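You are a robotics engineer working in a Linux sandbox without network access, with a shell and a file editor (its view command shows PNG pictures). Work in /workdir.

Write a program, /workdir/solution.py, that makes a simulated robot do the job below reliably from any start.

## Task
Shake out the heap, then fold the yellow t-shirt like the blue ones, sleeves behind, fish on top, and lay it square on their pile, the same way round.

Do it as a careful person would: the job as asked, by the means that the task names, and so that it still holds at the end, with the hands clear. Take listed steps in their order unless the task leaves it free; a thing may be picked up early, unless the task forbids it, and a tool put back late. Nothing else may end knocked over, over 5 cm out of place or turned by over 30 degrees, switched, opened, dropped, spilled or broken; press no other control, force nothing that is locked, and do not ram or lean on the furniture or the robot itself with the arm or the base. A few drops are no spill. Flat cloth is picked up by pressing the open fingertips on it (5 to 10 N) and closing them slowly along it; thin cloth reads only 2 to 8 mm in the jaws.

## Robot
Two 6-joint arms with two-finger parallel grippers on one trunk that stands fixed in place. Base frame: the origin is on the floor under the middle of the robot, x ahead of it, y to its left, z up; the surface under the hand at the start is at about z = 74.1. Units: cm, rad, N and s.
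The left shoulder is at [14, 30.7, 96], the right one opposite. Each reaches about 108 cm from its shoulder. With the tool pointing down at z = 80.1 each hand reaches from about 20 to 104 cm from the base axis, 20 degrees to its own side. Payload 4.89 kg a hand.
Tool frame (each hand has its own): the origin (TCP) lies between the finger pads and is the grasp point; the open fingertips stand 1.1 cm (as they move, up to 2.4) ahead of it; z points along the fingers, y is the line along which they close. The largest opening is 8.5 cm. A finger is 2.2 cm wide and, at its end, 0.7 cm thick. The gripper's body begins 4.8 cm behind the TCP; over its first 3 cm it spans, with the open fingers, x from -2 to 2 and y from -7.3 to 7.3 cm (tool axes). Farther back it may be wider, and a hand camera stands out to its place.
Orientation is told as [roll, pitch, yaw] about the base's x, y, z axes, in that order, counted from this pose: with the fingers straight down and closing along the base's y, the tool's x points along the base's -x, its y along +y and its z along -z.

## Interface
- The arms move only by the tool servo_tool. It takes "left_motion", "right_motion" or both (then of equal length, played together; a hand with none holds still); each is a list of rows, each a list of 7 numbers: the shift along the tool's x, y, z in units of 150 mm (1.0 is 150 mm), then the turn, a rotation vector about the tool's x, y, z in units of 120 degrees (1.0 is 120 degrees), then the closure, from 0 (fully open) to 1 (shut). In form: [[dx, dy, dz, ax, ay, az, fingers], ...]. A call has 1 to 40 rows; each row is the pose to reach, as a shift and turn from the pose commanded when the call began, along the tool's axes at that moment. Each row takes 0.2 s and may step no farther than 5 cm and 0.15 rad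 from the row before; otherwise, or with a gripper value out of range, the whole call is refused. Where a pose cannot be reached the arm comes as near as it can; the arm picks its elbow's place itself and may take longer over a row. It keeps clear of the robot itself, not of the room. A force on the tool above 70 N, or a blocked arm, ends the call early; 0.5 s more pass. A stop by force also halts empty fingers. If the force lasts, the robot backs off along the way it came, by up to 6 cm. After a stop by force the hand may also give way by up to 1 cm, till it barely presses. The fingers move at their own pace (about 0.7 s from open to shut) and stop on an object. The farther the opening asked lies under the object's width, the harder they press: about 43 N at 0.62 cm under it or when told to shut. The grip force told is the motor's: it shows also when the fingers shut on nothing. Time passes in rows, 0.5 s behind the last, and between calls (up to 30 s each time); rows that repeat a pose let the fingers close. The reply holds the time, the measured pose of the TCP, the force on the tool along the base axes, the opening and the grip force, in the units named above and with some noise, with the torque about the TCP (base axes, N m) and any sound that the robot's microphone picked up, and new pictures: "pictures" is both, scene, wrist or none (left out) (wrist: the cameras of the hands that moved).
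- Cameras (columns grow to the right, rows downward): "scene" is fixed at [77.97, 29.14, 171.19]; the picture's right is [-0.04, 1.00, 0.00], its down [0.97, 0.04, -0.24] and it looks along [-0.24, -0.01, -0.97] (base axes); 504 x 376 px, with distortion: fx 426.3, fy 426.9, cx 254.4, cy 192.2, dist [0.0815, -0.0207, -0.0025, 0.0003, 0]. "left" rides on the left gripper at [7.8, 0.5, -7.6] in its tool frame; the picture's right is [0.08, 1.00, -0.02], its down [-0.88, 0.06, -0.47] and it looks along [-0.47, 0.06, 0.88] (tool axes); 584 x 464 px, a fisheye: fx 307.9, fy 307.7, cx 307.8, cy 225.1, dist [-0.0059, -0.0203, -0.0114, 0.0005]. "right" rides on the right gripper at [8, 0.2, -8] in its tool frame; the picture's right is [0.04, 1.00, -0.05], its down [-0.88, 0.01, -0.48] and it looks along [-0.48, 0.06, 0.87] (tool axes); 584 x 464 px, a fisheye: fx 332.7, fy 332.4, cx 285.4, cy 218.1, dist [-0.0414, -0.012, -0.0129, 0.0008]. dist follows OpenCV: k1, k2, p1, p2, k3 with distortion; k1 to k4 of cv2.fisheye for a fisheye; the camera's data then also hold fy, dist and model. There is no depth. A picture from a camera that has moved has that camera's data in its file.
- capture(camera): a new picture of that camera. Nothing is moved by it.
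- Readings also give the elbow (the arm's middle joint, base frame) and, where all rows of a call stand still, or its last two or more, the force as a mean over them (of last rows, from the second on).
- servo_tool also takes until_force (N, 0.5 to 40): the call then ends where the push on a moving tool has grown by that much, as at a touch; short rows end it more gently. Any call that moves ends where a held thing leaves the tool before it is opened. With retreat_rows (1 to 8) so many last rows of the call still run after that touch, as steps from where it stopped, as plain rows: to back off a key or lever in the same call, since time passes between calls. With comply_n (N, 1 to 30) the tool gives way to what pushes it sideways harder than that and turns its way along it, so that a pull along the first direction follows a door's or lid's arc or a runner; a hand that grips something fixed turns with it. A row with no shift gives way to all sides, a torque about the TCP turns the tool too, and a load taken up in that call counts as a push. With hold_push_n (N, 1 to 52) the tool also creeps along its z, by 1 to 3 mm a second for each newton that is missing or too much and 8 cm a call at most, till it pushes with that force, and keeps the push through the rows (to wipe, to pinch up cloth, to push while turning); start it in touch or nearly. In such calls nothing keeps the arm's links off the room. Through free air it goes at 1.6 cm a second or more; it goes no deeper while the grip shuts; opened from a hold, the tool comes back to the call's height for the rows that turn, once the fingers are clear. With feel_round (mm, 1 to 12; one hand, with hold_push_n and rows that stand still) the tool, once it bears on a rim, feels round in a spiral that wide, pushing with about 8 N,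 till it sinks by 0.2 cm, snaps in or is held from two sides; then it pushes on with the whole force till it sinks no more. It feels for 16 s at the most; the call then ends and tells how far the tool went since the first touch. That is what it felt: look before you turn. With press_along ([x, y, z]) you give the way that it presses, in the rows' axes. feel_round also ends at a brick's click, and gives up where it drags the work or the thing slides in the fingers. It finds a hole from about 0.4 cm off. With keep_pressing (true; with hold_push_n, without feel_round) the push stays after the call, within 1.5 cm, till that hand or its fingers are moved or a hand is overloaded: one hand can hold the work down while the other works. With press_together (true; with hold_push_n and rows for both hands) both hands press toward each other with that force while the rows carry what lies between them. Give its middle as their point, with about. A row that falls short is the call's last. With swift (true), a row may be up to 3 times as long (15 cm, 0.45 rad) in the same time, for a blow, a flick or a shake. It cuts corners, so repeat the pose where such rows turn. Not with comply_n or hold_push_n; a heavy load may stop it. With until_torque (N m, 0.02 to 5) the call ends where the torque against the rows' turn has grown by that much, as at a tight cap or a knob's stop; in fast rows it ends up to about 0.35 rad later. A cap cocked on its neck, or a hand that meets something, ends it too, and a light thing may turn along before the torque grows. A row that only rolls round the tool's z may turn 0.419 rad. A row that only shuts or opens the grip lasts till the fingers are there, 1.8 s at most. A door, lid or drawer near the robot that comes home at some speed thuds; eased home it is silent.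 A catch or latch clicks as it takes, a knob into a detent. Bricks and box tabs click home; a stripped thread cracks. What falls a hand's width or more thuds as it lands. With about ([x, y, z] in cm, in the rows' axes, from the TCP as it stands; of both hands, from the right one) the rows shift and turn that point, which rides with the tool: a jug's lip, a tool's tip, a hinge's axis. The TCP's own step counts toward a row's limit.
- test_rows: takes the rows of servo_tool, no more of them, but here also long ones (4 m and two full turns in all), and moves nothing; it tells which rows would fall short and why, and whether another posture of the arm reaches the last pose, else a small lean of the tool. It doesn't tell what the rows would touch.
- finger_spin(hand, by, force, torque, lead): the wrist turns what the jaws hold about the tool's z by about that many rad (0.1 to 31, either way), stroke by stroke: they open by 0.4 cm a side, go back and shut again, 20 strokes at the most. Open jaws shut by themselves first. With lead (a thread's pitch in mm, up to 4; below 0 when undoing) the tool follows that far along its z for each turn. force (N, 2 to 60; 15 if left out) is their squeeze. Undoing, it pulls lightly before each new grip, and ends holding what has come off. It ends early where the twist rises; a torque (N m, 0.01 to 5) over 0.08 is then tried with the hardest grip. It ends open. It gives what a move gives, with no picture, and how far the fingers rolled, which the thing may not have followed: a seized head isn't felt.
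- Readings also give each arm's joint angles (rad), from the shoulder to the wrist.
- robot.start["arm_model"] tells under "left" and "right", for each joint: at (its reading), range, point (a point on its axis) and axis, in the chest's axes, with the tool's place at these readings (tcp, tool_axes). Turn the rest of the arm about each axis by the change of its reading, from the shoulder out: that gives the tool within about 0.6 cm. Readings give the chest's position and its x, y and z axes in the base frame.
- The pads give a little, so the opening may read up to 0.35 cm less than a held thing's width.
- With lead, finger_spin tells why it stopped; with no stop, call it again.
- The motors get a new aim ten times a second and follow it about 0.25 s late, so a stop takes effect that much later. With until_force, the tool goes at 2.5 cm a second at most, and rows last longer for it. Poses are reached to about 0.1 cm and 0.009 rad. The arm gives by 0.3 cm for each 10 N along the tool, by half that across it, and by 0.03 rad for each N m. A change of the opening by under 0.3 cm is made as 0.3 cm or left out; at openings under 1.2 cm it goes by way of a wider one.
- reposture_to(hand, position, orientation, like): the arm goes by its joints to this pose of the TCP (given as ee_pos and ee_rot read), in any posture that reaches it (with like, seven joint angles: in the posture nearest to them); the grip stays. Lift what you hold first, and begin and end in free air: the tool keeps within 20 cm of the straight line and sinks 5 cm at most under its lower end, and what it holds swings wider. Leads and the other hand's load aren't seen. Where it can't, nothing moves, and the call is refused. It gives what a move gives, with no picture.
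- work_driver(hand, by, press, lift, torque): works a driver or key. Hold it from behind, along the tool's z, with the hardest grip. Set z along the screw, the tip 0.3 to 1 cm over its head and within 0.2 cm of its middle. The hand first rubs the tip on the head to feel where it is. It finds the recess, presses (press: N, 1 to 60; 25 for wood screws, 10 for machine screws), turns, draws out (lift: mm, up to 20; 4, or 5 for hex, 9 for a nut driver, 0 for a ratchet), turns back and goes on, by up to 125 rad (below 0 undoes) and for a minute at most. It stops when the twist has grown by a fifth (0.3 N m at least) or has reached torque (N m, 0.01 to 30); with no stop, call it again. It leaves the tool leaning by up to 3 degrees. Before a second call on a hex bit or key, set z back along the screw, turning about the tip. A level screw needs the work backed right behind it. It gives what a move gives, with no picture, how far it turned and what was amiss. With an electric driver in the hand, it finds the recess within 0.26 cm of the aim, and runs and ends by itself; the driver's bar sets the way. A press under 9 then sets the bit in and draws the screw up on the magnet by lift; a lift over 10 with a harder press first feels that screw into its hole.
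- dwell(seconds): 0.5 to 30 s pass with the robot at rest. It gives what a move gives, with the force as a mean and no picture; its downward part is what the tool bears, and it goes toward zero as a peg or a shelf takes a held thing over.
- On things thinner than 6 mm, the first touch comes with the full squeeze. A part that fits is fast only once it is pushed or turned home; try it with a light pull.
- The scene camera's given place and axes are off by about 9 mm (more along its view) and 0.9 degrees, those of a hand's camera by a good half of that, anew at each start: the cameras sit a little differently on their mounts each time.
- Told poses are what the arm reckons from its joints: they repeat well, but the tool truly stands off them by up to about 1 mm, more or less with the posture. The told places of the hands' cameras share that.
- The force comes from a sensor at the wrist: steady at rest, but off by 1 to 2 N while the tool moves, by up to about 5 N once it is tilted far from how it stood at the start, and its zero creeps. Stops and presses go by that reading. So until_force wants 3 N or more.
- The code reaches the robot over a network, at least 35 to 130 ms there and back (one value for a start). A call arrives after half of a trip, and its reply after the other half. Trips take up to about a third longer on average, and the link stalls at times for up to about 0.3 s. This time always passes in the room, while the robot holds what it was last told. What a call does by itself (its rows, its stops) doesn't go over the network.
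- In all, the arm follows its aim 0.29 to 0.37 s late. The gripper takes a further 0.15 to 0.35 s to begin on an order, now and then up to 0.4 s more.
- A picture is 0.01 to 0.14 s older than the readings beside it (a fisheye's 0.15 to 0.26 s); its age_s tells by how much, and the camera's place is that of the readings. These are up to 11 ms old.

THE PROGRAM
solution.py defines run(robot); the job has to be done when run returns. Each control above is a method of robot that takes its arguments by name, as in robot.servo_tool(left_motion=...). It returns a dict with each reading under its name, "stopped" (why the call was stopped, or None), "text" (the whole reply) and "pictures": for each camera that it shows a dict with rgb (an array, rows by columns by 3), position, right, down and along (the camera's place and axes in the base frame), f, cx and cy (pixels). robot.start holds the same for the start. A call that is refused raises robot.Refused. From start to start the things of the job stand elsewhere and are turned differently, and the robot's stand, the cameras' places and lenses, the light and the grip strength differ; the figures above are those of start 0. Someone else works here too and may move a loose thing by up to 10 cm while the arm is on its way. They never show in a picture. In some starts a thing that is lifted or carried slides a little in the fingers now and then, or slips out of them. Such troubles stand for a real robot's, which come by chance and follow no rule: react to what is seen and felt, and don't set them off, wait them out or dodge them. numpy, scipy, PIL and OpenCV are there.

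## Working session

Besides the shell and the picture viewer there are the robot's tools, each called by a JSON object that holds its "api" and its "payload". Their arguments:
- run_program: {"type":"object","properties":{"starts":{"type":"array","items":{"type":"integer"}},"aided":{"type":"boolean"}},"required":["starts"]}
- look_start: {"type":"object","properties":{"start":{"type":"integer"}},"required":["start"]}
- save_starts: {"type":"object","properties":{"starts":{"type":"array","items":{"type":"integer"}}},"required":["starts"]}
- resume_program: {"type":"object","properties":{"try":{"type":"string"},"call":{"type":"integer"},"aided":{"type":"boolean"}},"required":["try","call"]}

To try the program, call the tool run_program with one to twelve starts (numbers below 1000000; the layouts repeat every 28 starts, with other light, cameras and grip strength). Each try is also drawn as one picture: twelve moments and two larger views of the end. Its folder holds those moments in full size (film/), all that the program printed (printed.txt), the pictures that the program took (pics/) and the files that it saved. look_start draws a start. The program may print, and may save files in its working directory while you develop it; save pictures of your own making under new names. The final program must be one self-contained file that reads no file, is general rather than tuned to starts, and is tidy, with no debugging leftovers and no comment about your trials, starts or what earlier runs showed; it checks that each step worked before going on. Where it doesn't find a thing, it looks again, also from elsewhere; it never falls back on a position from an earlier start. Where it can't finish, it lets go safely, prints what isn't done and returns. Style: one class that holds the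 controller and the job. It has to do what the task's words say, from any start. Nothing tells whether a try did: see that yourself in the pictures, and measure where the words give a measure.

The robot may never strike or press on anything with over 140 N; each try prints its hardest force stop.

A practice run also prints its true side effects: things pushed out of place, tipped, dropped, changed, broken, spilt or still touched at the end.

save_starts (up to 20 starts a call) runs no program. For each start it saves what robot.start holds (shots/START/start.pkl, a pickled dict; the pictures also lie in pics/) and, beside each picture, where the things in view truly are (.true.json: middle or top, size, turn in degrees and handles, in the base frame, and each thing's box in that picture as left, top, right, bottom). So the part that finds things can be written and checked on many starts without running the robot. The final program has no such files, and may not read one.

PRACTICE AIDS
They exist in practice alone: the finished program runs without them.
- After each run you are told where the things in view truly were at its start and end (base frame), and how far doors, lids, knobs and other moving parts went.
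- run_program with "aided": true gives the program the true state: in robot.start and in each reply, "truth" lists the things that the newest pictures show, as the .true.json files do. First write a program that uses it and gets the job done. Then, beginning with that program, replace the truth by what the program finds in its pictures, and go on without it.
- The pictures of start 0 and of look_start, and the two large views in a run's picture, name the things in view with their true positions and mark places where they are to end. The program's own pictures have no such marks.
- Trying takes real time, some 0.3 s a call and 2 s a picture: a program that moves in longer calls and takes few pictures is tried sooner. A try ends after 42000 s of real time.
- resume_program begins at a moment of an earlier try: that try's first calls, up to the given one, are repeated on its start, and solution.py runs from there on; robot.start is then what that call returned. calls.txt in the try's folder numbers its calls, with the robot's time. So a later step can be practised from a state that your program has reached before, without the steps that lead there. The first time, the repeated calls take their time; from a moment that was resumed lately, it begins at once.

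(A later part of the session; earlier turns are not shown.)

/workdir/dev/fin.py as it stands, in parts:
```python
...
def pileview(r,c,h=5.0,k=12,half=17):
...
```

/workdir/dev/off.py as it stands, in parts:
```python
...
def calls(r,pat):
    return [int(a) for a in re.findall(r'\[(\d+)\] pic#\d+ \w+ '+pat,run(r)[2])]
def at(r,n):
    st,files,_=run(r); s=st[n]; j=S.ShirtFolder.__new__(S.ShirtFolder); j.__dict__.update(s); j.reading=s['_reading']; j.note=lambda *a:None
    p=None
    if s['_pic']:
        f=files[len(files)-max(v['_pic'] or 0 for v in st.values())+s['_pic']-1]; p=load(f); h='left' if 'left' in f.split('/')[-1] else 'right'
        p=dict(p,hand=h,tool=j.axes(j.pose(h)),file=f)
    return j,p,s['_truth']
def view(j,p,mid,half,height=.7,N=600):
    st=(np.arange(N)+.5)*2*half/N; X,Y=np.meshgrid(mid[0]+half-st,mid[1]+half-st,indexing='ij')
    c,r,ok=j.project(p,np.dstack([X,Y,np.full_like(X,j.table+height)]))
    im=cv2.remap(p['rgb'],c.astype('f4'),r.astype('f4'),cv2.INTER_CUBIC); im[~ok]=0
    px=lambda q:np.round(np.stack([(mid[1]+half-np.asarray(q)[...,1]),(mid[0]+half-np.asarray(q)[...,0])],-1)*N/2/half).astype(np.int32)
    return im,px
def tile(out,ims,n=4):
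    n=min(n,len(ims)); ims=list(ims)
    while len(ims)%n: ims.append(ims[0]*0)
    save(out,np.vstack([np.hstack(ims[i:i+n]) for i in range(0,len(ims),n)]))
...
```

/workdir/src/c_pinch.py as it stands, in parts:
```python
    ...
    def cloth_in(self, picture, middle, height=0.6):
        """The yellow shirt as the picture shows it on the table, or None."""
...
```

```bash
cd /workdir && cat src/e_flat.py src/f_fold.py src/z_run.py; cat dev/story.py
```

```text
    # ---------------------------------------------------------------- laying flat

    def folding_place(self):
        """The frame in which the open shirt lies clear of all else, collar toward the robot, in reach of both hands."""
        scale = self.pile["length"] / FOLDED_LENGTH
        outline = resampled(both_sides(HALF_SHIRT), 2.0)
        finger_room = 1.5 * (np.abs(outline[:, 0]) > CUFF[0] - 1)
        handled = ((LEFT, [13.7, 7.0], 88.0), (RIGHT, [-14.0, -6.0], 98.0), (RIGHT, [-6.0, 37.0], 95.0))
        obstacles = cKDTree(self.obstacles)
        found = []
        for angle in np.pi - np.arange(0.0, 0.71, 0.05):
            for depth in (2.5, 3.5, 4.5, 6.0, 8.0, 10.0):
                for offset in self.pile_border() + np.arange(8.0, 36.0):
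                    frame = np.array([*self.spot(0.0, offset), angle, scale])
                    frame[:2] += self.ahead * (depth - self.depth(placed(frame, outline)).min())
                    spots = placed(frame, outline)
                    room = min((self.off_pile(spots) - finger_room).min(), obstacles.query(spots)[0].min() - 5.0)
                    stretch = sum(max(0.0, distance(placed(frame, point), self.base[hand][:2]) - easy) ** 2
                                  for hand, point, easy in handled)
                    wrist_room = distance(placed(frame, [-10.0, 38.0]), self.base[LEFT][:2])
                    crowding = 200 * max(0.0, 2.5 - room) + 2 * np.square(
                        np.maximum([7.0 - room, 6.0 - depth, 46.0 - wrist_room], 0.0)).sum()
                    found.append((stretch + crowding + 20 * (np.pi - angle) ** 2, frame))
        return min(found, key=lambda entry: entry[0])[1]

    def draw_near(self, cloth, spot):
        """The left hand drags the cloth by its edge at this spot a little toward the right arm."""
        way = -self.outward(RIGHT, spot)
        room = [by for by in np.arange(1.0, 7.1) if self.off_pile(spot + by * way) > 3 and self.depth(spot + by * way) > 1]
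        if room and self.take_edge(cloth, [spot]):
            pose = self.moved(self.pose(LEFT), (room[-1] + 1.0) * way, -0.5)
            self.carry({LEFT: pose}, pace=2.0)
            self.let_go({LEFT: way})
        self.put_down()

    def lay_by_shoulders(self, cloth, frame):
        """Takes both shoulders, shakes the shirt and lays it open at the folding place; tells where it then lies."""
        goal = self.folding_place()
        up = heading(frame[2])
        roots = {}
        for hand in HANDS:
            shoulder = SHOULDER * [SIDE[hand], 1]
            roots[hand] = placed(frame, shoulder + [0.0, self.edge(cloth, frame, shoulder, [0, 1]) - 2.6])
        grips = {hand: self.plan_grip(hand, roots[hand], -up, 4.0, (-1.4, 1.4), bearing(SIDE[hand] * left_of(up)))
                 for hand in HANDS}
        self.note("grips", grips)
        if not grips[RIGHT]:
            self.draw_near(cloth, roots[RIGHT] + 4.0 * up)
            return cloth["centre"]
        if not self.pinch(grips):
            self.put_down()
            return cloth["centre"]
        half = (distance(roots[LEFT], roots[RIGHT]) + 1.2) / 2 / goal[3]

        def station(hand, y, height):
            yaw = grips[hand]["yaw"] + wrapped(goal[2] - frame[2])
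            pose = self.tips_over(placed(goal, [half * SIDE[hand], y]), height * goal[3], yaw)
            for _ in range(3):
                lean = self.within_reach(hand, pose)[0][4:6]
                pose = self.tips_over(placed(goal, [half * SIDE[hand], y]), height * goal[3], yaw, lean)
            while not self.is_clear(pose):
                pose[2] += 0.3
            return pose

        first = -8.0
        while first < 6.0 and min(self.within_reach(hand, station(hand, first, 39.0))[1] for hand in HANDS) < -0.05:
            first += 1.0
        stations = [(first, 39.0), (first + 3.0, 35.0), (20.0, 25.0), (21.5, 16.5), (34.0, 3.5), (36.5, 1.0)]
        self.note("first", first, goal)
        if not (self.carry({hand: station(hand, 16.0, 47.0) for hand in HANDS}) and self.shake()
                and self.carry({hand: [station(hand, *place) for place in stations] for hand in HANDS})):
            return self.put_down()
        self.let_go({hand: heading(goal[2]) for hand in HANDS})
        return placed(goal, NAPE / 2)

    def flaw(self, cloth, frame):
        """By how much the worst corner of the open shirt is turned in or out of place."""
        corners = np.array([SLEEVE_TIP, HEM_CORNER])
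        return cKDTree(cloth["outline"]).query(placed(frame, [*corners, *corners * [-1, 1]]))[0].max()

    def spread_out(self, near):
        """Shakes the shirt out until it lies open and face down at the folding place; gives it and its frame."""
        lays = shakes = 0
        for attempt in range(18):
            cloth = self.find_cloth(near)
            pile = self.pile_in(cloth["picture"], self.pile["centre"], 30.0, self.pile["height"])
            if pile and pile["width"] > self.pile["width"] - 1 and distance(pile["fish"], self.pile["fish"]) > 3.0:
                self.locate_pile()
            body, body_misfit = self.find_body(cloth)
            top, top_misfit = self.find_top(cloth)
            flaw = self.flaw(cloth, body)
            frame = (body if flaw < 5.0 else None) if body_misfit < 1.1 else top if top_misfit < 0.7 else None
            self.note("LOOK", attempt, lays, "body", round(body_misfit, 2), "top", round(top_misfit, 2), "flaw", round(flaw, 1), "area", round(cloth["area"]), "fish", self.shows_fish(cloth))
            if frame is None or lays == 4 or heading(frame[2]) @ self.ahead > 0 or self.shows_fish(cloth):
                near, lays, shakes = self.shake_out(cloth, max(shakes - 1, 0) % 3), 0, shakes + 1
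            elif (lays and body_misfit < 0.55 + 0.15 * lays and flaw < 3.3
                  and cloth["area"] > 0.94 * OPEN_AREA * (self.pile["length"] / FOLDED_LENGTH) ** 2):
                return cloth, body
            else:
                near, lays, shakes = self.lay_by_shoulders(cloth, frame), lays + 1, 0
        raise RuntimeError("the yellow t-shirt could not be laid open")

    # ---------------------------------------------------------------- folding and stacking

    def turn_in(self, frame, root, goal, gap, height):
        """The left hand takes the shirt's side edge at the root and turns it over onto the back, up to the goal."""
        inward = np.sign(root[0]) * left_of(heading(frame[2]))
        grip = self.plan_grip(LEFT, placed(frame, root), inward, gap, (-1.0, 1.0))
        if self.pinch({LEFT: grip}):
            way = [self.tips_over(placed(frame, root + (goal - root) * (1 - np.cos(angle)) / 2),
                                  height + (1.2 + 0.14 * distance(root, goal)) * np.sin(angle), grip["yaw"],
                                  grip["lean"] - 0.16 * angle * inward) for angle in (0.8, 1.4, 2.0, 2.6, np.pi)]
            if self.carry({LEFT: way}):
                self.let_go({LEFT: inward}, gap=2.5, stroke=3.5)
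        self.put_down()

    def fold_flank(self, cloth, frame, side, crease):
        """Turns the lower part of a side over the crease."""
        x = self.edge(cloth, frame, [0.0, self.P["fy"]], [side, 0]) - 2.0
        self.turn_in(frame, np.array([side * x, self.P["fy"]]), np.array([side * (2 * (crease - self.P["fc"]) - x), self.P["fy2"]]), 3.2, 1.2)

    def fold_sleeve(self, cloth, frame, side, crease):
        """Turns a sleeve over the crease, so that the edge of its shoulder stays taut."""
        x, y = max((self.edge(cloth, frame, [0.0, y], [side, 0]), y) for y in np.arange(27.0, 33.0))
        root, top = np.array([x - 2.8, y]), np.array([crease - self.P["sc"], (COLLAR[1] + SHOULDER[1]) / 2])
        goal = top - min(distance(root, top), 14.6) * heading(self.P["sa"])
        self.note("sleeve", root, goal)
        self.turn_in(frame, root * [side, 1], goal * [side, 1], 4.0, 1.55 + 0.25 * side)

    def fold_sides(self, cloth, frame):
        """Folds both sides with their sleeves onto the back, which leaves a strip as wide as the pile."""
        half = self.pile["width"] / 2 / frame[3]
        for side in (-1, 1):
            for fold, y in ((self.fold_flank, 4.0), (self.fold_sleeve, 30.0)):
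                for attempt in range(3):
                    if self.edge(cloth, frame, [0.0, y], [side, 0]) < half + 2.2:
                        break
                    if attempt == 2:
                        return
                    fold(cloth, frame, side, half)
                    cloth = self.find_cloth(placed(frame, NAPE / 2))
                    self.note("EDGES", [[round(float(self.edge(cloth, frame, [0, y], [s, 0])), 1) for y in range(2, 40, 5)] for s in (-1, 1)])

    def is_strip(self, cloth, frame):
        widths = [frame[3] * sum(self.edge(cloth, frame, [0.0, y], [side, 0]) for side in (-1, 1)) for y in range(5, 38, 4)]
        return self.pile["width"] - 4.0 < min(widths) and max(widths) < self.pile["width"] + 2.2

    def take_shoulders(self, cloth, frame):
        """Both hands take the strip by its shoulders, with the folded sides. Gives the length that hangs, or None."""
        def middle(y):
            return (self.edge(cloth, frame, [0.0, y], [1, 0]) - self.edge(cloth, frame, [0.0, y], [-1, 0])) / 2

        stations = np.arange(4.0, 38.0, 3.0)
        line = np.poly1d(np.polyfit(stations, [middle(y) for y in stations], 1))
        ends = np.percentile(unplaced(frame, cloth["spots"])[:, 1], [1.0, 99.9])
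        hem, top = placed(frame, np.column_stack([line(ends), ends]))
        up, hold = unit(top - hem), self.P["hold"]
        grips = {}
        for hand in HANDS:
            splay = SIDE[hand] * left_of(up)
            grips[hand] = self.plan_grip(hand, top - hold * up - self.P["half"] * splay, -up, hold + 0.8, (-0.4, 0.4),
                                         bearing(splay), 0.6, splay)
        self.note("grips", grips)
        if not grips[RIGHT]:
            self.draw_near(cloth, top - 4.0 * up + 9.0 * left_of(up))
        return distance(top, hem) - hold if self.pinch(grips) else None

    def follow_pile(self):
        """Corrects the pile's place if the left camera shows its fish elsewhere; tells whether it did."""
        pile = self.pile_in(self.picture(LEFT), self.pile["centre"], 30.0, self.pile["height"])
        self.note("follow", pile and (pile["fish"] - self.pile["fish"], pile["print"] / self.pile["print"]))
        if not pile or pile["print"] < 0.7 * self.pile["print"] or distance(pile["fish"], self.pile["fish"]) < 1.5:
            return False
        shift = pile["fish"] - self.pile["fish"]
        self.pile.update({key: self.pile[key] + shift for key in ("centre", "fish", "outline")})
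        return True

    def drape(self, hang):
        """Lays the lower half of the held strip on the pile, and folds the upper half back over it, face up.

        The fingers tip toward the shirt's back while it hangs, which keeps the sleeves from falling open.
        """
        poses = {hand: self.pose(hand) for hand in HANDS}
        tips = {hand: (pose[:3] + self.fingertips(0.0) * self.axes(pose)[:, 2])[:2] for hand, pose in poses.items()}
        half = distance(tips[LEFT], tips[RIGHT]) / 2 + 0.25

        def ways(origin, along, ground, stations):
            turn = wrapped(bearing(left_of(along)) - bearing(tips[LEFT] - tips[RIGHT]))
            return {hand: [self.tips_over(origin + by * along + SIDE[hand] * half * left_of(along), ground + height,
                                          poses[hand][3] + turn, tip * along - SIDE[hand] * (self.P["splay"] + 0.05) * left_of(along))
                           for by, height, tip in stations] for hand in HANDS}

        def over_pile(*stations):
            along = self.pile["along"]
            return self.carry(ways(self.pile["centre"] - length / 2 * along, along, self.pile["height"], stations))

        length = self.pile["length"]
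        upper = length - self.P["hold"]
        lower = hang - upper
        lift = ((-1.0, 9.0, 0.2), (1.0, 24.0, 0.3), (10.0, hang + 8.0, 0.3))
        if not (self.carry(ways((tips[LEFT] + tips[RIGHT]) / 2, left_of(unit(tips[RIGHT] - tips[LEFT])), 0.0, lift))
                and over_pile((lower - 5.5, hang + 4.0, 0.3), (lower - 5.5, hang + 2.5, 0.3))):
            return False
        if self.follow_pile() and not over_pile((lower - 5.5, hang + 2.5, 0.3)):
            return False
        if not over_pile((lower - 6.5, hang, 0.3), (lower - 15.0, hang - 6.0, 0.3), (-5.2, upper + 6.5, 0.3),
                         (-5.2, upper + 4.5, 0.3), (-1.2, upper - 0.5, 0.2), (0.37 * upper, 0.53 * upper, 0.1),
                         (upper - 3.5, 4.0, 0.0), (upper + 1.0, 2.0, 0.0)):
            return False
        self.let_go(dict.fromkeys(HANDS, self.pile["along"]), stroke=5.5, sink=self.P["sink"])
        return True

    def lies_square(self):
        """Whether the yellow shirt covers the pile edge to edge, with its fish where the blue one's is."""
        cloth = self.find_cloth(self.pile["centre"], self.pile["height"] + 1.6)
        outline, rim = cloth["outline"], self.pile["outline"]
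        beyond = self.off_pile(outline).max()
        short = np.percentile(cKDTree(outline).query(rim)[0], 97)
        sizes = np.ptp(self.on_pile(outline), axis=0) - np.ptp(self.on_pile(rim), axis=0)
        bare = cKDTree(outline).query(cloth["blue"])[0].max(initial=0.0)
        self.note("STACKED", dict(beyond=beyond, short=short, sizes=sizes, bare=bare, fish=len(cloth["fish"]) / self.pile["print"], off=cloth["fish"].mean(0) - self.pile["fish"]), self.robot.truth)
        return (len(cloth["fish"]) > 0.7 * self.pile["print"] and distance(cloth["fish"].mean(0), self.pile["fish"]) < 3.5
                and beyond < 1.6 and short < 2.3 and np.abs(sizes).max() < 2.0 and bare < 4.0)

    def fold_and_stack(self, cloth, frame):
        """Tells whether the open shirt has come to lie folded and square on the pile."""
        self.fold_sides(cloth, frame)
        for _ in range(3):
            self.locate_pile()
            cloth = self.find_cloth(placed(frame, NAPE / 2), 1.0)
            if not self.is_strip(cloth, frame):
                break
            hang = self.take_shoulders(cloth, frame)
            if hang:
                return self.drape(hang) and self.lies_square()
            self.put_down()
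        return False

    def run(self):
        try:
            self.survey()
            near = self.spot(28.0, self.pile_border() + 20.0)
            for _ in range(3):
                if self.fold_and_stack(*self.spread_out(near)):
                    print("The yellow t-shirt lies folded on the pile.")
                    return
                self.put_down()
            print("Not done: the yellow t-shirt does not lie neatly folded on the pile.")
        except (RuntimeError, self.robot.Refused) as trouble:
            if self.pile:
                self.put_down()
            print(f"Not done: the yellow t-shirt is not folded and stacked, as {trouble}.")


def run(robot):
    ShirtFolder(robot).run()
import sys,re,glob
for r in sorted(glob.glob(sys.argv[1]),key=lambda r:int(r.split('start')[1])):
    out=[]; n=0
    for l in open(r+'/log.txt'):
        m=re.match(r'\[(\d+)\]',l)
        if m: n=int(m[1])
        l=l.replace('np.float64','').strip()
        if l.startswith('Traceback'): out.append('EXC'); break
        if l.startswith('VARIANT'): out.append(l[8:40])
        elif l.startswith('touch'): out.append('touch %.2f'%float(l.split()[1]))
        elif l.startswith('span'): out.append('s%.0f'%float(l.split()[1]))
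        elif l.startswith('LOOK'): w=l.split(); out.append(f'\n  @{n} L{w[2]} b{w[4]} t{w[6]} f{w[8]} a{w[10]}'+(' FISH' if w[12]=='True' else ''))
        elif l.startswith(('PACKET','STACKED')): out.append(f'\n  @{n} {l[:6]} '+'x'.join(re.findall(r"th': \((\d+\.\d)",l)[:2])+(' err '+re.search(r'\} (\d+\.\d)',l)[1] if l[0]=='S' else ''))
        elif "TEXT ['stops" in l: pass
        elif 'TEXT' in l or 'STOP' in l and 'touch' not in l: out.append(f'[{n}]'+l[-110:])
        elif re.match(r'\[\d+\] (put_down|draw_near)',l): out.append(f'[{n}]'+l.split()[1])
        elif re.match(r'\[\d+\] let_go<turn_in',l): out.append('turn')
    print(r,*out)
```

{"api": "run_program", "payload": {"starts": [27,26,5,3,20,21,10,13,14,16,17,0], "aided": true}}

```text
start 27: the program ran to its end; ended at 301 s after 136 calls; force stops 0; side effects: none; picture: runs/015_start27/film.png
truly, at the start (base frame, cm): yellow t-shirt middle [58.8, 43.0, 77.9], its own corners (two of the hem, then the upper outer ends) [[52.5, 42.4, 74.8], [63.7, 44.1, 74.8], [67.1, 41.3, 74.8], [60.2, 46.1, 75.4]], the middle of its top edge [66.7, 46.0, 77.4], 17% lying open; folded blue t-shirt middle [58.9, 13.4, 77.8], turned -111.0 degrees; folded blue t-shirt middle [59.6, 13.8, 75.7], turned -113.0 degrees
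truly, at the end (base frame, cm): yellow t-shirt middle [59.1, 13.2, 80.3], its own corners (two of the hem, then the upper outer ends) [[68.2, 9.9, 79.5], [64.9, 7.1, 79.9], [63.7, 15.1, 81.4], [62.5, 20.4, 79.1]], the middle of its top edge [70.2, 10.3, 78.9], 27% lying open; folded blue t-shirt middle [58.9, 13.4, 77.8], turned -111.0 degrees; folded blue t-shirt middle [59.6, 13.8, 75.7], turned -113.0 degrees
truly, parts that move: second window handle turns from 0 (shut) to 90 (open) degrees: 0 at the start, 0 to 0 on the way, 0 at the end
The yellow t-shirt lies folded on the pile.

start 26: the program ran to its end; ended at 400 s after 191 calls; force stops 0; side effects: fish tee is still touched; picture: runs/015_start26/film.png
truly, at the start (base frame, cm): yellow t-shirt middle [73.5, 36.1, 78.1], its own corners (two of the hem, then the upper outer ends) [[68.5, 43.0, 74.8], [71.6, 35.6, 74.8], [80.9, 33.5, 74.9], [68.4, 35.3, 74.8]], the middle of its top edge [75.4, 27.9, 75.2], 19% lying open; folded blue t-shirt middle [65.6, 11.2, 77.8], turned -79.0 degrees; folded blue t-shirt middle [66.7, 12.3, 75.7], turned -82.0 degrees
truly, at the end (base frame, cm): yellow t-shirt middle [64.2, 28.3, 77.9], its own corners (two of the hem, then the upper outer ends) [[73.9, 25.9, 76.7], [67.7, 23.2, 74.8], [58.9, 25.9, 74.8], [63.7, 31.0, 85.5]], the middle of its top edge [60.0, 29.9, 74.8], 18% lying open; folded blue t-shirt middle [65.6, 11.2, 77.8], turned -79.0 degrees; folded blue t-shirt middle [66.7, 12.3, 75.7], turned -82.0 degrees; sewing basket middle [97.1, 3.7, 78.2], turned 96.0 degrees
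EXC py", line 1093, in call
    if _time.time()-s.t0>globals().get('_CAP',4200): raise TimeoutError('cap')
                                                     ^^^^^^^^^^^^^^^^^^^^^^^^^
TimeoutError: cap

start 5: the program ran to its end; ended at 401 s after 192 calls; force stops 0; side effects: fish tee is still touched; picture: runs/015_start5/film.png
truly, at the start (base frame, cm): yellow t-shirt middle [64.8, 42.2, 77.1], its own corners (two of the hem, then the upper outer ends) [[65.0, 46.1, 73.9], [67.2, 40.7, 73.9], [67.4, 32.6, 73.8], [58.7, 45.1, 73.8]], the middle of its top edge [65.4, 38.5, 79.1], 18% lying open; folded blue t-shirt middle [60.8, 12.6, 76.9], turned -75.0 degrees; folded blue t-shirt middle [61.8, 13.6, 74.7], turned -78.0 degrees
truly, at the end (base frame, cm): yellow t-shirt middle [66.1, 54.8, 75.3], its own corners (two of the hem, then the upper outer ends) [[68.4, 84.9, 76.3], [58.6, 57.7, 74.3], [75.1, 27.1, 79.5], [45.1, 62.8, 74.0]], the middle of its top edge [58.7, 40.2, 74.0], 57% lying open; folded blue t-shirt middle [61.8, 13.6, 74.7], turned -78.0 degrees; folded blue t-shirt middle [60.8, 12.6, 76.9], turned -75.0 degrees; sewing basket middle [102.4, 12.5, 77.2], turned 118.0 degrees
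EXC py", line 1093, in call
    if _time.time()-s.t0>globals().get('_CAP',4200): raise TimeoutError('cap')
                                                     ^^^^^^^^^^^^^^^^^^^^^^^^^
TimeoutError: cap

start 3: the program ran to its end; ended at 328 s after 144 calls; force stops 0; side effects: none; picture: runs/015_start3/film.png
truly, at the start (base frame, cm): yellow t-shirt middle [69.4, 39.6, 76.4], its own corners (two of the hem, then the upper outer ends) [[68.0, 45.5, 73.4], [69.7, 40.3, 73.4], [69.1, 35.5, 73.3], [62.9, 46.1, 73.3]], the middle of its top edge [70.2, 32.4, 74.3], 21% lying open; folded blue t-shirt middle [63.0, 10.6, 76.3], turned -108.0 degrees; folded blue t-shirt middle [63.9, 11.2, 74.2], turned -111.0 degrees
truly, at the end (base frame, cm): yellow t-shirt middle [63.0, 9.9, 78.9], its own corners (two of the hem, then the upper outer ends) [[73.6, 7.9, 78.8], [69.1, 4.7, 78.8], [67.2, 12.7, 78.8], [63.9, 6.6, 78.6]], the middle of its top edge [73.7, 7.5, 80.6], 27% lying open; folded blue t-shirt middle [63.0, 10.6, 76.3], turned -108.0 degrees; folded blue t-shirt middle [63.9, 11.2, 74.2], turned -111.0 degrees
truly, parts that move: second window handle turns from 0 (shut) to 90 (open) degrees: 0 at the start, 0 to 0 on the way, 0 at the end
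The yellow t-shirt lies folded on the pile.

start 20: the program ran to its end; ended at 929 s after 460 calls; force stops 0; side effects: none; picture: runs/015_start20/film.png
truly, at the start (base frame, cm): yellow t-shirt middle [65.7, 43.0, 77.1], its own corners (two of the hem, then the upper outer ends) [[59.5, 43.0, 74.3], [64.9, 44.0, 75.9], [73.1, 37.4, 74.2], [60.4, 51.4, 74.7]], the middle of its top edge [76.6, 43.3, 74.3], 22% lying open; folded blue t-shirt middle [62.6, 12.9, 77.2], turned -109.0 degrees; folded blue t-shirt middle [63.5, 13.3, 75.1], turned -111.0 degrees
truly, at the end (base frame, cm): yellow t-shirt middle [62.4, 11.9, 79.5], its own corners (two of the hem, then the upper outer ends) [[71.7, 12.2, 78.6], [65.1, 1.4, 74.7], [63.4, 12.8, 79.6], [62.0, 9.7, 79.3]], the middle of its top edge [73.2, 9.9, 78.4], 30% lying open
solution.py:1044: RuntimeWarning: Mean of empty slice.
  self.note("STACKED", dict(beyond=beyond, short=short, sizes=sizes, bare=bare, fish=len(cloth["fish"]) / self.pile["print"], off=cloth["fish"].mean(0) - self.pile["fish"]), self.robot.truth)
  ret = um.true_divide(
Not done: the yellow t-shirt is not folded and stacked, as the yellow t-shirt could not be laid open.

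start 21: the program ran to its end; ended at 466 s after 218 calls; force stops 0; side effects: fish tee is still touched; picture: runs/015_start21/film.png
truly, at the start (base frame, cm): yellow t-shirt middle [74.1, 36.5, 76.3], its own corners (two of the hem, then the upper outer ends) [[74.3, 42.7, 73.3], [73.7, 36.6, 73.2], [76.7, 30.5, 73.2], [67.2, 39.9, 73.2]], the middle of its top edge [75.6, 30.0, 75.7], 20% lying open; folded blue t-shirt middle [62.0, 11.3, 76.2], turned -116.0 degrees; folded blue t-shirt middle [63.0, 11.6, 74.1], turned -118.0 degrees
truly, at the end (base frame, cm): yellow t-shirt middle [68.3, 15.5, 123.6], its own corners (two of the hem, then the upper outer ends) [[68.1, 10.7, 113.4], [61.9, 18.9, 98.9], [71.0, 16.5, 106.4], [69.9, 18.4, 141.9]], the middle of its top edge [74.0, 21.4, 131.9], 11% lying open; folded blue t-shirt middle [62.0, 11.3, 76.2], turned -116.0 degrees; folded blue t-shirt middle [63.0, 11.6, 74.1], turned -118.0 degrees
EXC py", line 1093, in call
    if _time.time()-s.t0>globals().get('_CAP',4200): raise TimeoutError('cap')
                                                     ^^^^^^^^^^^^^^^^^^^^^^^^^
TimeoutError: cap

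start 10: the program ran to its end; ended at 474 s after 224 calls; force stops 0; side effects: fish tee is still touched; picture: runs/015_start10/film.png
truly, at the start (base frame, cm): yellow t-shirt middle [77.4, 26.9, 76.2], its own corners (two of the hem, then the upper outer ends) [[81.1, 24.3, 73.2], [80.1, 29.8, 73.3], [79.2, 38.6, 74.5], [86.4, 25.4, 74.5]], the middle of its top edge [71.7, 30.1, 77.8], 17% lying open; folded blue t-shirt middle [68.3, -2.5, 76.2], turned -127.0 degrees; folded blue t-shirt middle [69.3, -2.3, 74.1], turned -130.0 degrees
truly, at the end (base frame, cm): yellow t-shirt middle [72.5, 15.6, 133.1], its own corners (two of the hem, then the upper outer ends) [[73.5, 14.3, 112.2], [69.6, 17.6, 111.6], [74.9, 14.8, 144.5], [76.6, 13.6, 137.4]], the middle of its top edge [76.1, 7.6, 141.3], 11% lying open; folded blue t-shirt middle [68.3, -2.5, 76.2], turned -127.0 degrees
EXC py", line 1093, in call
    if _time.time()-s.t0>globals().get('_CAP',4200): raise TimeoutError('cap')
                                                     ^^^^^^^^^^^^^^^^^^^^^^^^^
TimeoutError: cap

start 13: the program ran to its end; ended at 439 s after 208 calls; force stops 0; side effects: none; picture: runs/015_start13/film.png
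truly, at the start (base frame, cm): yellow t-shirt middle [81.2, 30.9, 76.9], its own corners (two of the hem, then the upper outer ends) [[79.8, 27.3, 73.6], [79.4, 33.1, 73.7], [81.5, 40.9, 73.6], [86.1, 26.4, 73.6]], the middle of its top edge [81.7, 34.7, 78.8], 18% lying open; folded blue t-shirt middle [67.5, -4.3, 76.6], turned -121.0 degrees; folded blue t-shirt middle [68.5, -4.0, 74.5], turned -123.0 degrees
truly, at the end (base frame, cm): yellow t-shirt middle [67.2, -4.0, 79.0], its own corners (two of the hem, then the upper outer ends) [[76.2, -6.8, 78.5], [72.7, -11.2, 78.2], [72.4, -0.7, 79.0], [67.9, -7.2, 78.2]], the middle of its top edge [76.7, -9.7, 78.6], 27% lying open; folded blue t-shirt middle [67.5, -4.3, 76.6], turned -121.0 degrees; folded blue t-shirt middle [68.5, -4.0, 74.5], turned -123.0 degrees
The yellow t-shirt lies folded on the pile.

start 14: the program ran to its end; ended at 418 s after 204 calls; force stops 0; side effects: none; picture: runs/015_start14/film.png
truly, at the start (base frame, cm): yellow t-shirt middle [64.2, 46.2, 77.9], its own corners (two of the hem, then the upper outer ends) [[69.6, 52.2, 75.0], [63.8, 42.4, 76.2], [59.6, 49.9, 75.3], [62.5, 42.7, 75.3]], the middle of its top edge [55.3, 43.7, 75.0], 17% lying open; folded blue t-shirt middle [59.1, 7.5, 78.0], turned -92.0 degrees; folded blue t-shirt middle [60.1, 7.3, 75.8], turned -94.0 degrees
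truly, at the end (base frame, cm): yellow t-shirt middle [58.0, 7.5, 80.4], its own corners (two of the hem, then the upper outer ends) [[65.9, 7.0, 79.5], [63.5, 5.0, 79.2], [62.3, 11.0, 81.2], [59.2, 10.6, 80.0]], the middle of its top edge [68.2, 8.4, 81.4], 26% lying open; folded blue t-shirt middle [59.1, 7.5, 78.0], turned -92.0 degrees; folded blue t-shirt middle [60.1, 7.3, 75.8], turned -94.0 degrees; sewing basket middle [97.6, 11.1, 78.3], turned 78.0 degrees
truly, parts that move: second window handle turns from 0 (shut) to 90 (open) degrees: 0 at the start, 0 to 0 on the way, 0 at the end
EXC py", line 1093, in call
    if _time.time()-s.t0>globals().get('_CAP',4200): raise TimeoutError('cap')
                                                     ^^^^^^^^^^^^^^^^^^^^^^^^^
TimeoutError: cap

start 16: the program ran to its end; ended at 414 s after 211 calls; force stops 0; side effects: fish tee is still touched; picture: runs/015_start16/film.png
truly, at the start (base frame, cm): yellow t-shirt middle [73.2, 24.4, 77.6], its own corners (two of the hem, then the upper outer ends) [[72.5, 16.8, 74.9], [72.3, 24.2, 74.9], [69.4, 31.6, 74.9], [79.0, 22.4, 74.9]], the middle of its top edge [74.0, 32.9, 76.8], 21% lying open; folded blue t-shirt middle [71.7, -8.8, 77.9], turned -112.0 degrees; folded blue t-shirt middle [72.7, -9.1, 75.8], turned -114.0 degrees
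truly, at the end (base frame, cm): yellow t-shirt middle [78.4, 26.0, 76.2], its own corners (two of the hem, then the upper outer ends) [[83.8, 45.7, 74.9], [74.5, 43.4, 74.9], [65.6, 20.6, 75.6], [68.4, 23.5, 76.2]], the middle of its top edge [78.8, 5.2, 75.6], 45% lying open
EXC py", line 1093, in call
    if _time.time()-s.t0>globals().get('_CAP',4200): raise TimeoutError('cap')
                                                     ^^^^^^^^^^^^^^^^^^^^^^^^^
TimeoutError: cap

start 17: the program ran to its end; ended at 386 s after 190 calls; force stops 0; side effects: none; picture: runs/015_start17/film.png
truly, at the start (base frame, cm): yellow t-shirt middle [65.5, 36.6, 78.2], its own corners (two of the hem, then the upper outer ends) [[65.2, 41.0, 75.1], [65.6, 35.0, 75.1], [62.7, 27.2, 75.1], [62.0, 46.5, 75.1]], the middle of its top edge [65.8, 31.2, 79.3], 18% lying open; folded blue t-shirt middle [71.4, -1.1, 78.1], turned -109.0 degrees; folded blue t-shirt middle [72.2, -0.6, 76.0], turned -112.0 degrees
truly, at the end (base frame, cm): yellow t-shirt middle [71.5, -1.4, 80.5], its own corners (two of the hem, then the upper outer ends) [[79.8, -2.7, 79.3], [78.9, -7.2, 79.3], [74.5, 2.2, 82.1], [73.9, 0.1, 80.3]], the middle of its top edge [82.3, -4.0, 79.5], 26% lying open; folded blue t-shirt middle [71.4, -1.1, 78.1], turned -109.0 degrees; folded blue t-shirt middle [72.2, -0.6, 76.0], turned -112.0 degrees
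truly, parts that move: second window handle turns from 0 (shut) to 90 (open) degrees: 0 at the start, 0 to 0 on the way, 0 at the end
The yellow t-shirt lies folded on the pile.

start 0: the program ran to its end; ended at 379 s after 178 calls; force stops 0; side effects: none; picture: runs/015_start0/film.png
truly, at the start (base frame, cm): yellow t-shirt middle [72.0, 29.4, 76.9], its own corners (two of the hem, then the upper outer ends) [[82.2, 30.1, 74.3], [78.3, 23.7, 74.3], [75.3, 19.5, 75.5], [69.3, 35.0, 74.2]], the middle of its top edge [68.4, 25.2, 76.1], 21% lying open; folded blue t-shirt middle [71.6, 5.4, 77.2], turned -90.0 degrees; folded blue t-shirt middle [72.6, 5.6, 75.1], turned -93.0 degrees
truly, at the end (base frame, cm): yellow t-shirt middle [70.4, 4.9, 79.7], its own corners (two of the hem, then the upper outer ends) [[79.3, 5.5, 78.8], [77.3, 1.8, 79.1], [74.0, 8.3, 80.7], [70.4, 11.4, 79.3]], the middle of its top edge [81.9, 5.7, 79.5], 27% lying open; folded blue t-shirt middle [71.6, 5.4, 77.2], turned -90.0 degrees; folded blue t-shirt middle [72.6, 5.6, 75.1], turned -93.0 degrees
The yellow t-shirt lies folded on the pile.
```

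```bash
cd /workdir && cp -r src dev/src_015 && python3 - <<'E'
import re
s=open('dev/story.py').read()
a=s.index("        elif l.startswith(('PACKET','STACKED'))"); b=s.index('        elif "TEXT [')
s=s[:a]+'''        elif l.startswith('STACKED'): out.append(f'\\n  @{n} STACKED '+re.sub(r"(\\.\\d\\d)\\d+",r"\\1",re.sub(r"array|[()']","",l[8:l.index('}')])))
        elif l.startswith('ERR'): out.append(l)
        elif l.startswith('follow'): out.append(re.sub(r"(\\.\\d\\d)\\d+",r"\\1",re.sub(r"array|[()']","",l)))
'''+s[b:]
open('dev/story.py','w').write(s)
E
python3 dev/story.py 'runs/015*'
```

```text
runs/015_start0 6.3 0.0 touch 4.16 
  @30 L0 b3.0 t1.6 f26.0 a298 s25 s41 s40 s42 s42 
  @81 L0 b3.0 t1.26 f20.7 a473 s50 
  @96 L0 b3.0 t0.32 f10.5 a907 FISH s48 
  @111 L0 b3.0 t1.01 f5.9 a1026 s48 
  @128 L0 b3.0 t0.35 f11.2 a893 
  @136 L1 b0.27 t0.31 f1.5 a1371 turn turn turn turn follow None 
  @173 STACKED {beyond: 0.86, short: 1.32, sizes: [-0.53,  1.26], bare: 0.0, fish: 1.01, off: [1.04, 0.23] ERR True
runs/015_start3 5.4 0.0 touch 4.22 
  @30 L0 b3.0 t1.62 f27.8 a298 s23 s43 s42 s46 
  @71 L0 b3.0 t0.91 f13.5 a847 s49 
  @86 L0 b2.13 t0.4 f14.8 a928 
  @94 L1 b0.83 t0.44 f2.8 a1328 
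  @102 L2 b0.77 t0.45 f3.0 a1340 turn turn turn turn follow [ 0.00, -0.73 ], 1.01 
  @139 STACKED {beyond: 1.44, short: 1.66, sizes: [0.79, 0.53], bare: 0.0, fish: 0.88, off: [ 1.51, -0.59] ERR True
runs/015_start5 5.4 0.0 touch 4.24 
  @30 L0 b3.0 t1.72 f29.5 a277 s33 s41 s44 s43 s42 
  @79 L0 b2.98 t1.24 f24.3 a644 [83]put_down<shake_out s37 s44 s51 
  @118 L0 b2.17 t0.32 f15.4 a980 FISH s48 s48 s45 s45 s51 
  @165 L0 b3.0 t0.29 f9.9 a948 FISH s52 
  @180 L0 b3.0 t0.3 f10.4 a953 FISH s52 EXC
runs/015_start10 5.4 0.6 touch 4.19 
  @30 L0 b3.0 t1.71 f25.6 a252 s45 s39 s46 s41 s41 
  @79 L0 b3.0 t0.8 f22.5 a766 [83]put_down<shake_out s37 s44 s43 s43 s41 
  @134 L0 b2.76 t1.32 f25.8 a586 s50 
  @149 L0 b2.15 t0.32 f14.7 a917 
  @157 L1 b0.63 t0.31 f4.0 a1357 
  @165 L2 b0.47 t0.3 f2.3 a1367 turn turn turn turn follow None 
  @202 STACKED {beyond: 1.13, short: 1.74, sizes: [-0.47 ,  0.19], bare: 0.0, fish: 0.98, off: [ 3.60, -0.15] ERR False 
  @211 L0 b3.0 t1.24 f21.8 a427 FISH s32 EXC
runs/015_start13 5.4 0.0 touch 4.19 
  @30 L0 b3.0 t1.7 f28.5 a286 s31 s43 s41 s43 s48 
  @79 L0 b3.0 t0.29 f9.5 a938 FISH s50 
  @96 L0 b2.82 t1.27 f23.9 a743 FISH s50 
  @111 L0 b3.0 t0.28 f10.6 a878 FISH s47 s45 s45 s43 s43 
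  @158 L0 b2.17 t0.29 f16.1 a964 
  @166 L1 b0.49 t0.37 f2.6 a1428 turn turn turn turn follow None 
  @203 STACKED {beyond: 0.62, short: 1.09, sizes: [0.51, 0.55], bare: 0.0, fish: 0.79, off: [ 1.17, -1.12] ERR True
runs/015_start14 6.3 0.6 touch 4.20 
  @30 L0 b3.0 t1.67 f26.7 a239 FISH s30 [52]hed as far as the arm can: row 4 (row 4: the arm would meet the robot's body; short by 2.4 cm and 0.017 rad)"] [62]hed as far as the arm can: row 4 (row 4: the arm would meet the robot's body; short by 2.0 cm and 0.017 rad)"] [63]put_down<shake_out [64]put_down<shake_out [66]put_down<shake_out 
  @68 L0 b3.0 t1.84 f26.2 a186 s35 s46 s45 s47 
  @109 L0 b3.0 t1.19 f28.6 a408 s26 s45 s47 
  @146 L0 b2.14 t0.45 f15.4 a975 FISH s50 
  @161 L0 b2.19 t0.31 f14.6 a938 
  @169 L1 b0.49 t0.51 f2.7 a1328 turn turn turn turn follow None EXC
runs/015_start16 6.3 0.6 touch 4.17 
  @30 L0 b3.0 t1.55 f26.9 a303 s41 s41 s42 s39 s39 
  @81 L0 b3.0 t1.4 f20.5 a701 s50 
  @98 L0 b3.0 t1.15 f22.4 a584 s49 
  @115 L0 b2.97 t1.11 f24.1 a633 s48 s40 s46 s44 s43 
  @162 L0 b2.89 t1.13 f22.0 a731 s48 s44 s45 s41 s43 
  @209 L0 b2.99 t1.37 f21.5 a692 EXC
runs/015_start17 5.4 0.6 touch 4.23 
  @30 L0 b3.0 t1.56 f27.9 a263 s27 s38 s37 s38 s39 
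  @79 L0 b3.0 t1.36 f18.5 a584 s50 [99]27 STOP stopped in row 8 (left hand): the held thing left the tool; the commanded pose is now the measured one [101]put_down<lay_away [102]put_down<lay_away [103]put_down<lay_away [105]put_down<lay_away 
  @107 L0 b3.0 t1.45 f27.0 a272 s29 s45 s48 
  @140 L0 b3.0 t0.51 f10.7 a914 
  @148 L1 b0.38 t0.29 f2.4 a1420 turn turn turn turn follow None 
  @185 STACKED {beyond: 1.42, short: 1.56, sizes: [1.10, 0.26], bare: 0.0, fish: 0.82, off: [ 1.55, -0.98] ERR True
runs/015_start20 6.3 0.0 touch 4.28 
  @30 L0 b3.0 t1.5 f27.6 a329 s29 s44 s43 s40 s46 
  @89 L0 b1.97 t0.39 f14.0 a1118 FISH s52 
  @104 L0 b2.14 t0.29 f11.9 a983 
  @112 L1 b0.91 t0.49 f3.1 a1441 
  @120 L2 b0.45 t0.28 f0.8 a1449 turn turn turn turn follow [-0.31,  0.06 ], 0.98 
  @161 STACKED {beyond: 67.72, short: 42.18, sizes: [31.28, 13.20], bare: 0.0, fish: 0.0, off: [nan, nan] ERR False 
  @174 L0 b2.11 t1.2 f15.7 a1064 [178]put_down<shake_out [188]put_down<shake_out 
  @190 L0 b2.12 t1.18 f16.6 a1043 [194]put_down<shake_out [204]put_down<shake_out 
  @206 L0 b2.17 t1.18 f17.6 a1031 [210]put_down<shake_out [220]put_down<shake_out 
  @222 L0 b2.18 t1.12 f17.4 a1031 [226]put_down<shake_out [236]put_down<shake_out 
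  @238 L0 b2.17 t1.15 f17.3 a1035 [242]put_down<shake_out [252]put_down<shake_out 
  @254 L0 b2.1 t1.21 f17.4 a1040 [258]put_down<shake_out [268]put_down<shake_out 
  @270 L0 b2.12 t1.16 f17.1 a1055 [274]put_down<shake_out [284]put_down<shake_out 
  @286 L0 b2.13 t1.18 f17.2 a1041 [290]put_down<shake_out [300]put_down<shake_out 
  @302 L0 b2.16 t1.18 f17.3 a1033 [306]put_down<shake_out [316]put_down<shake_out 
  @318 L0 b2.17 t1.18 f17.4 a1023 [322]put_down<shake_out [332]put_down<shake_out 
  @334 L0 b2.13 t1.19 f17.2 a1049 [338]put_down<shake_out [348]put_down<shake_out 
  @350 L0 b2.05 t1.21 f17.4 a1033 [354]put_down<shake_out [364]put_down<shake_out 
  @366 L0 b2.14 t1.21 f17.2 a1039 [370]put_down<shake_out [380]put_down<shake_out 
  @382 L0 b2.1 t1.21 f17.4 a1027 [386]put_down<shake_out [396]put_down<shake_out 
  @398 L0 b2.08 t1.18 f17.1 a1034 [402]put_down<shake_out [412]put_down<shake_out 
  @414 L0 b2.17 t1.17 f17.3 a1025 [418]put_down<shake_out [428]put_down<shake_out 
  @430 L0 b2.16 t1.2 f17.2 a1029 [434]put_down<shake_out [444]put_down<shake_out 
  @446 L0 b2.18 t1.17 f17.4 a1033 [450]put_down<shake_out [460]put_down<shake_out
runs/015_start21 5.4 0.6 touch 4.19 
  @30 L0 b3.0 t1.72 f29.0 a288 s25 s39 s41 s42 s45 
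  @79 L0 b1.96 t0.28 f14.0 a1068 FISH s51 
  @94 L0 b3.0 t0.38 f14.9 a873 [97]draw_near<lay_by_shoulders 
  @100 L1 b3.0 t0.41 f16.6 a866 
  @108 L2 b2.89 t1.04 f4.9 a1096 s52 
  @123 L0 b3.0 t0.22 f11.5 a885 
  @131 L1 b0.46 t0.38 f2.1 a1354 turn turn turn turn follow None 
  @168 STACKED {beyond: 1.72, short: 1.68, sizes: [ 1.22, -0.11], bare: 0.0, fish: 0.98, off: [ 2.48 , -1.04] ERR False 
  @177 L0 b3.0 t1.25 f21.3 a452 FISH s34 s35 s39 s45 EXC
runs/015_start26 6.3 0.6 touch 4.21 
  @30 L0 b3.0 t1.54 f28.2 a291 s23 s37 s39 s37 s40 
  @81 L0 b3.0 t1.47 f19.0 a579 s44 s47 s43 s43 s44 
  @130 L0 b2.0 t0.31 f15.4 a1014 FISH s50 
  @147 L0 b3.0 t1.07 f23.3 a611 FISH s50 
  @162 L0 b3.0 t1.08 f1.7 a1047 s49 
  @177 L0 b3.0 t0.33 f13.9 a862 FISH s48 [189]put_down<lay_away [190]put_down<lay_away [191]put_down<lay_away EXC
runs/015_start27 6.3 0.0 touch 4.23 
  @30 L0 b3.0 t1.74 f26.6 a241 FISH s32 s43 s49 
  @63 L0 b1.93 t0.29 f12.6 a1086 FISH s51 
  @78 L0 b2.25 t0.27 f15.0 a952 
  @86 L1 b0.78 t0.46 f1.3 a1374 
  @94 L2 b0.59 t0.41 f1.1 a1382 turn turn turn turn follow None 
  @131 STACKED {beyond: 1.45, short: 1.85, sizes: [0.39, 0.43], bare: 0.0, fish: 0.93, off: [ 2.11, -0.74] ERR True
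```

```bash
cd /workdir && cat dev/off.py dev/fin.py dev/v.py dev/w.py dev/lg.sh
```

```text
# offline access to a run's job state and pictures
import sys,glob,pickle,re,json,importlib; sys.path.insert(0,'/workdir/dev'); sys.path.insert(0,'/workdir')
import numpy as np, cv2
from cam import load,save
import solution as S
_c={}
def run(r):
    r=r if r.startswith('runs') else 'runs/'+r
    if r not in _c:
        files=[f for f in sorted(glob.glob(r+'/pics/*.png')) if not f.split('/')[-1].startswith('000')]
        _c[r]=(pickle.load(open(r+'/states.pkl','rb')),files,open(r+'/log.txt').read())
    return _c[r]
def calls(r,pat):
    return [int(a) for a in re.findall(r'\[(\d+)\] pic#\d+ \w+ '+pat,run(r)[2])]
def at(r,n):
    st,files,_=run(r); s=st[n]; j=S.ShirtFolder.__new__(S.ShirtFolder); j.__dict__.update(s); j.reading=s['_reading']; j.note=lambda *a:None
    p=None
    if s['_pic']:
        f=files[len(files)-max(v['_pic'] or 0 for v in st.values())+s['_pic']-1]; p=load(f); h='left' if 'left' in f.split('/')[-1] else 'right'
        p=dict(p,hand=h,tool=j.axes(j.pose(h)),file=f)
    return j,p,s['_truth']
def view(j,p,mid,half,height=.7,N=600):
    st=(np.arange(N)+.5)*2*half/N; X,Y=np.meshgrid(mid[0]+half-st,mid[1]+half-st,indexing='ij')
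    c,r,ok=j.project(p,np.dstack([X,Y,np.full_like(X,j.table+height)]))
    im=cv2.remap(p['rgb'],c.astype('f4'),r.astype('f4'),cv2.INTER_CUBIC); im[~ok]=0
    px=lambda q:np.round(np.stack([(mid[1]+half-np.asarray(q)[...,1]),(mid[0]+half-np.asarray(q)[...,0])],-1)*N/2/half).astype(np.int32)
    return im,px
def tile(out,ims,n=4):
    n=min(n,len(ims)); ims=list(ims)
    while len(ims)%n: ims.append(ims[0]*0)
    save(out,np.vstack([np.hstack(ims[i:i+n]) for i in range(0,len(ims),n)]))
def fixz(j,h=3.45):
    j.mount_error=j.mount_error.copy(); j.mount_error[2]+=j.pile['height']-h; j.pile=dict(j.pile,height=h)
from off import *
def pileview(r,c,h=5.0,k=12,half=17):
    j,p,t=at(r,c); b=j._blue; o=np.array(b['centre'][:2]); e=S.heading(np.radians(b['yaw']+90)); a=-S.left_of(e)
    X,Y=np.meshgrid(np.arange(-half,half,1/k),np.arange(half,-half,-1/k)); P=o+X[...,None]*a+Y[...,None]*e
    cc,rr,ok=j.project(p,np.dstack([P,np.full_like(X,j.table+h)])); im=cv2.remap(p['rgb'],cc.astype('f4'),rr.astype('f4'),cv2.INTER_CUBIC)
    px=lambda x,y:(int((x+half)*k),int((half-y)*k)); w,l=b['size'][0]/2,b['size'][1]/2
    cv2.rectangle(im,px(-w,l),px(w,-l),(255,0,0)); cv2.rectangle(im,px(-w-2.5,l+2.5),px(w+2.5,-l-2.5),(120,120,120))
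    if t:
        for q,n in zip(t['own_corners']+[t['neck']],'hHSsN'): d=np.array(q[:2])-o; x,y=px(d@a,d@e); cv2.putText(im,n,(x-4,y+4),0,.45,(0,0,0))
    cv2.putText(im,f'{r} c{c} h{h}',(4,im.shape[0]-6),0,.5,(0,0,255)); return im
if __name__=='__main__':
    tile('v/a.png',[pileview(sys.argv[1],int(c),h) for c in sys.argv[2:] for h in(3.0,4.5,6)],3)
# v.py run-prefix half per-row start:call,call ...   ortho views with truth labels
from off import *
pre,half,n=sys.argv[1],float(sys.argv[2]),int(sys.argv[3]); ims=[]; N=min(500,1800//n)
for a in sys.argv[4:]:
    s,cs=a.split(':'); r=f'{pre}_start{s}'
    for c in map(int,cs.split(',')):
        j,p,t=at(r,c); cl=j.cloth_in(p,np.array(p['position'][:2])); m=cl['centre'] if cl else np.array(p['position'][:2])
        im,px=view(j,p,m,half,.7+j.ground(m),N); im=np.clip(im*(215/j.white[p['hand']]),0,255).astype('u1')
        if t:
            for q,l in zip(t['own_corners']+[t['neck']],'hHSsN'): x,y=px(np.array(q[:2])); cv2.putText(im,l,(int(x)-4,int(y)+4),0,.4,(0,0,0))
        cv2.putText(im,f'{s}:{c}',(4,14),0,.5,(0,0,255)); ims.append(im)
tile('v/a.png',ims,n)
# w.py run : all pictures of a fold experiment
from fin import *
r=sys.argv[1]; ims=[]; N=440
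for c in calls(r,'(?:find_cloth|inspect|drape)'):
    j,p,t=at(r,c)
    if c in calls(r,'drape'): im=cv2.resize(p['rgb'][:,70:534],(N,N))
    elif c in calls(r,'inspect'): im=np.clip(cv2.resize(p['rgb'][0:340,138:478],(N,N),interpolation=cv2.INTER_CUBIC)*(215/j.white['left']),0,255).astype('u1')
    else:
        if c+2 in calls(r,'find_cloth'): continue
        cl=j.cloth_in(p,np.array(p['position'][:2])); m=cl['centre']
        if j.ground(m): im=cv2.resize(pileview(r,c,6.0,14,16),(N,N))
        else:
            im,px=view(j,p,m,27 if cl['area']>550 else 17,.7 if cl['area']>550 else 1.5,N); im=np.clip(im*(215/j.white[p['hand']]),0,255).astype('u1')
            if t:
                for q,l in zip(t['own_corners']+[t['neck']],'hHSsN'): x,y=px(np.array(q[:2])); cv2.putText(im,l,(int(x)-4,int(y)+4),0,.4,(0,0,0))
    cv2.putText(im,str(c),(4,14),0,.5,(0,0,255)); ims.append(im)
tile('v/a.png',ims,4)
#!/bin/bash
grep -E "EDGES|PACKET|STACKED|ERR|TEXT|STOP|Error|File|^sleeve|pinch<(fold_hem|lay_on|drape|straighten).*rows=1[34] |\] (fold_hem|lay_on_pile|drape|straighten)<" /workdir/runs/$1/log.txt | sed 's/np.float64//g; s/array//g' | sed -E 's/([0-9]\.[0-9]{2})[0-9]+/\1/g' | cut -c1-480; python3 /workdir/dev/w.py $1
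```

```bash
cd /workdir && cat > dev/end.py <<'E'
# end.py prefix starts... : final pictures (top, two sides) of each try
from fin import *
pre=sys.argv[1]; ims=[]; N=400
for s in sys.argv[2:]:
    r=f'{pre}_start{s}'
    strip=calls(r,'find_cloth<fold_and_stack')
    fin=calls(r,'find_cloth<lies_square')
    j,p,t=at(r,strip[0]); cl=j.cloth_in(p,np.array(p['position'][:2]))
    im,px=view(j,p,cl['centre'],25,1.2,N); im=np.clip(im*(215/j.white[p['hand']]),0,255).astype('u1'); cv2.putText(im,s,(4,14),0,.5,(0,0,255)); ims.append(im)
    ims.append(cv2.resize(pileview(r,fin[0],5.8,14,16),(N,N)))
    ins=calls(r,'inspect')[:2]
    for c in ins:
        j,p,t=at(r,c); ims.append(np.clip(cv2.resize(p['rgb'][0:340,138:478],(N,N),interpolation=cv2.INTER_CUBIC)*(215/j.white['left']),0,255).astype('u1'))
    ims+=[ims[0]*0]*(2-len(ins))
tile('v/a.png',ims,4)
E
python3 dev/end.py 015 0 3 10 13; cp v/a.png v/b.png;  python3 dev/end.py 015 17 20 21 27
```

```text
(no output)
```

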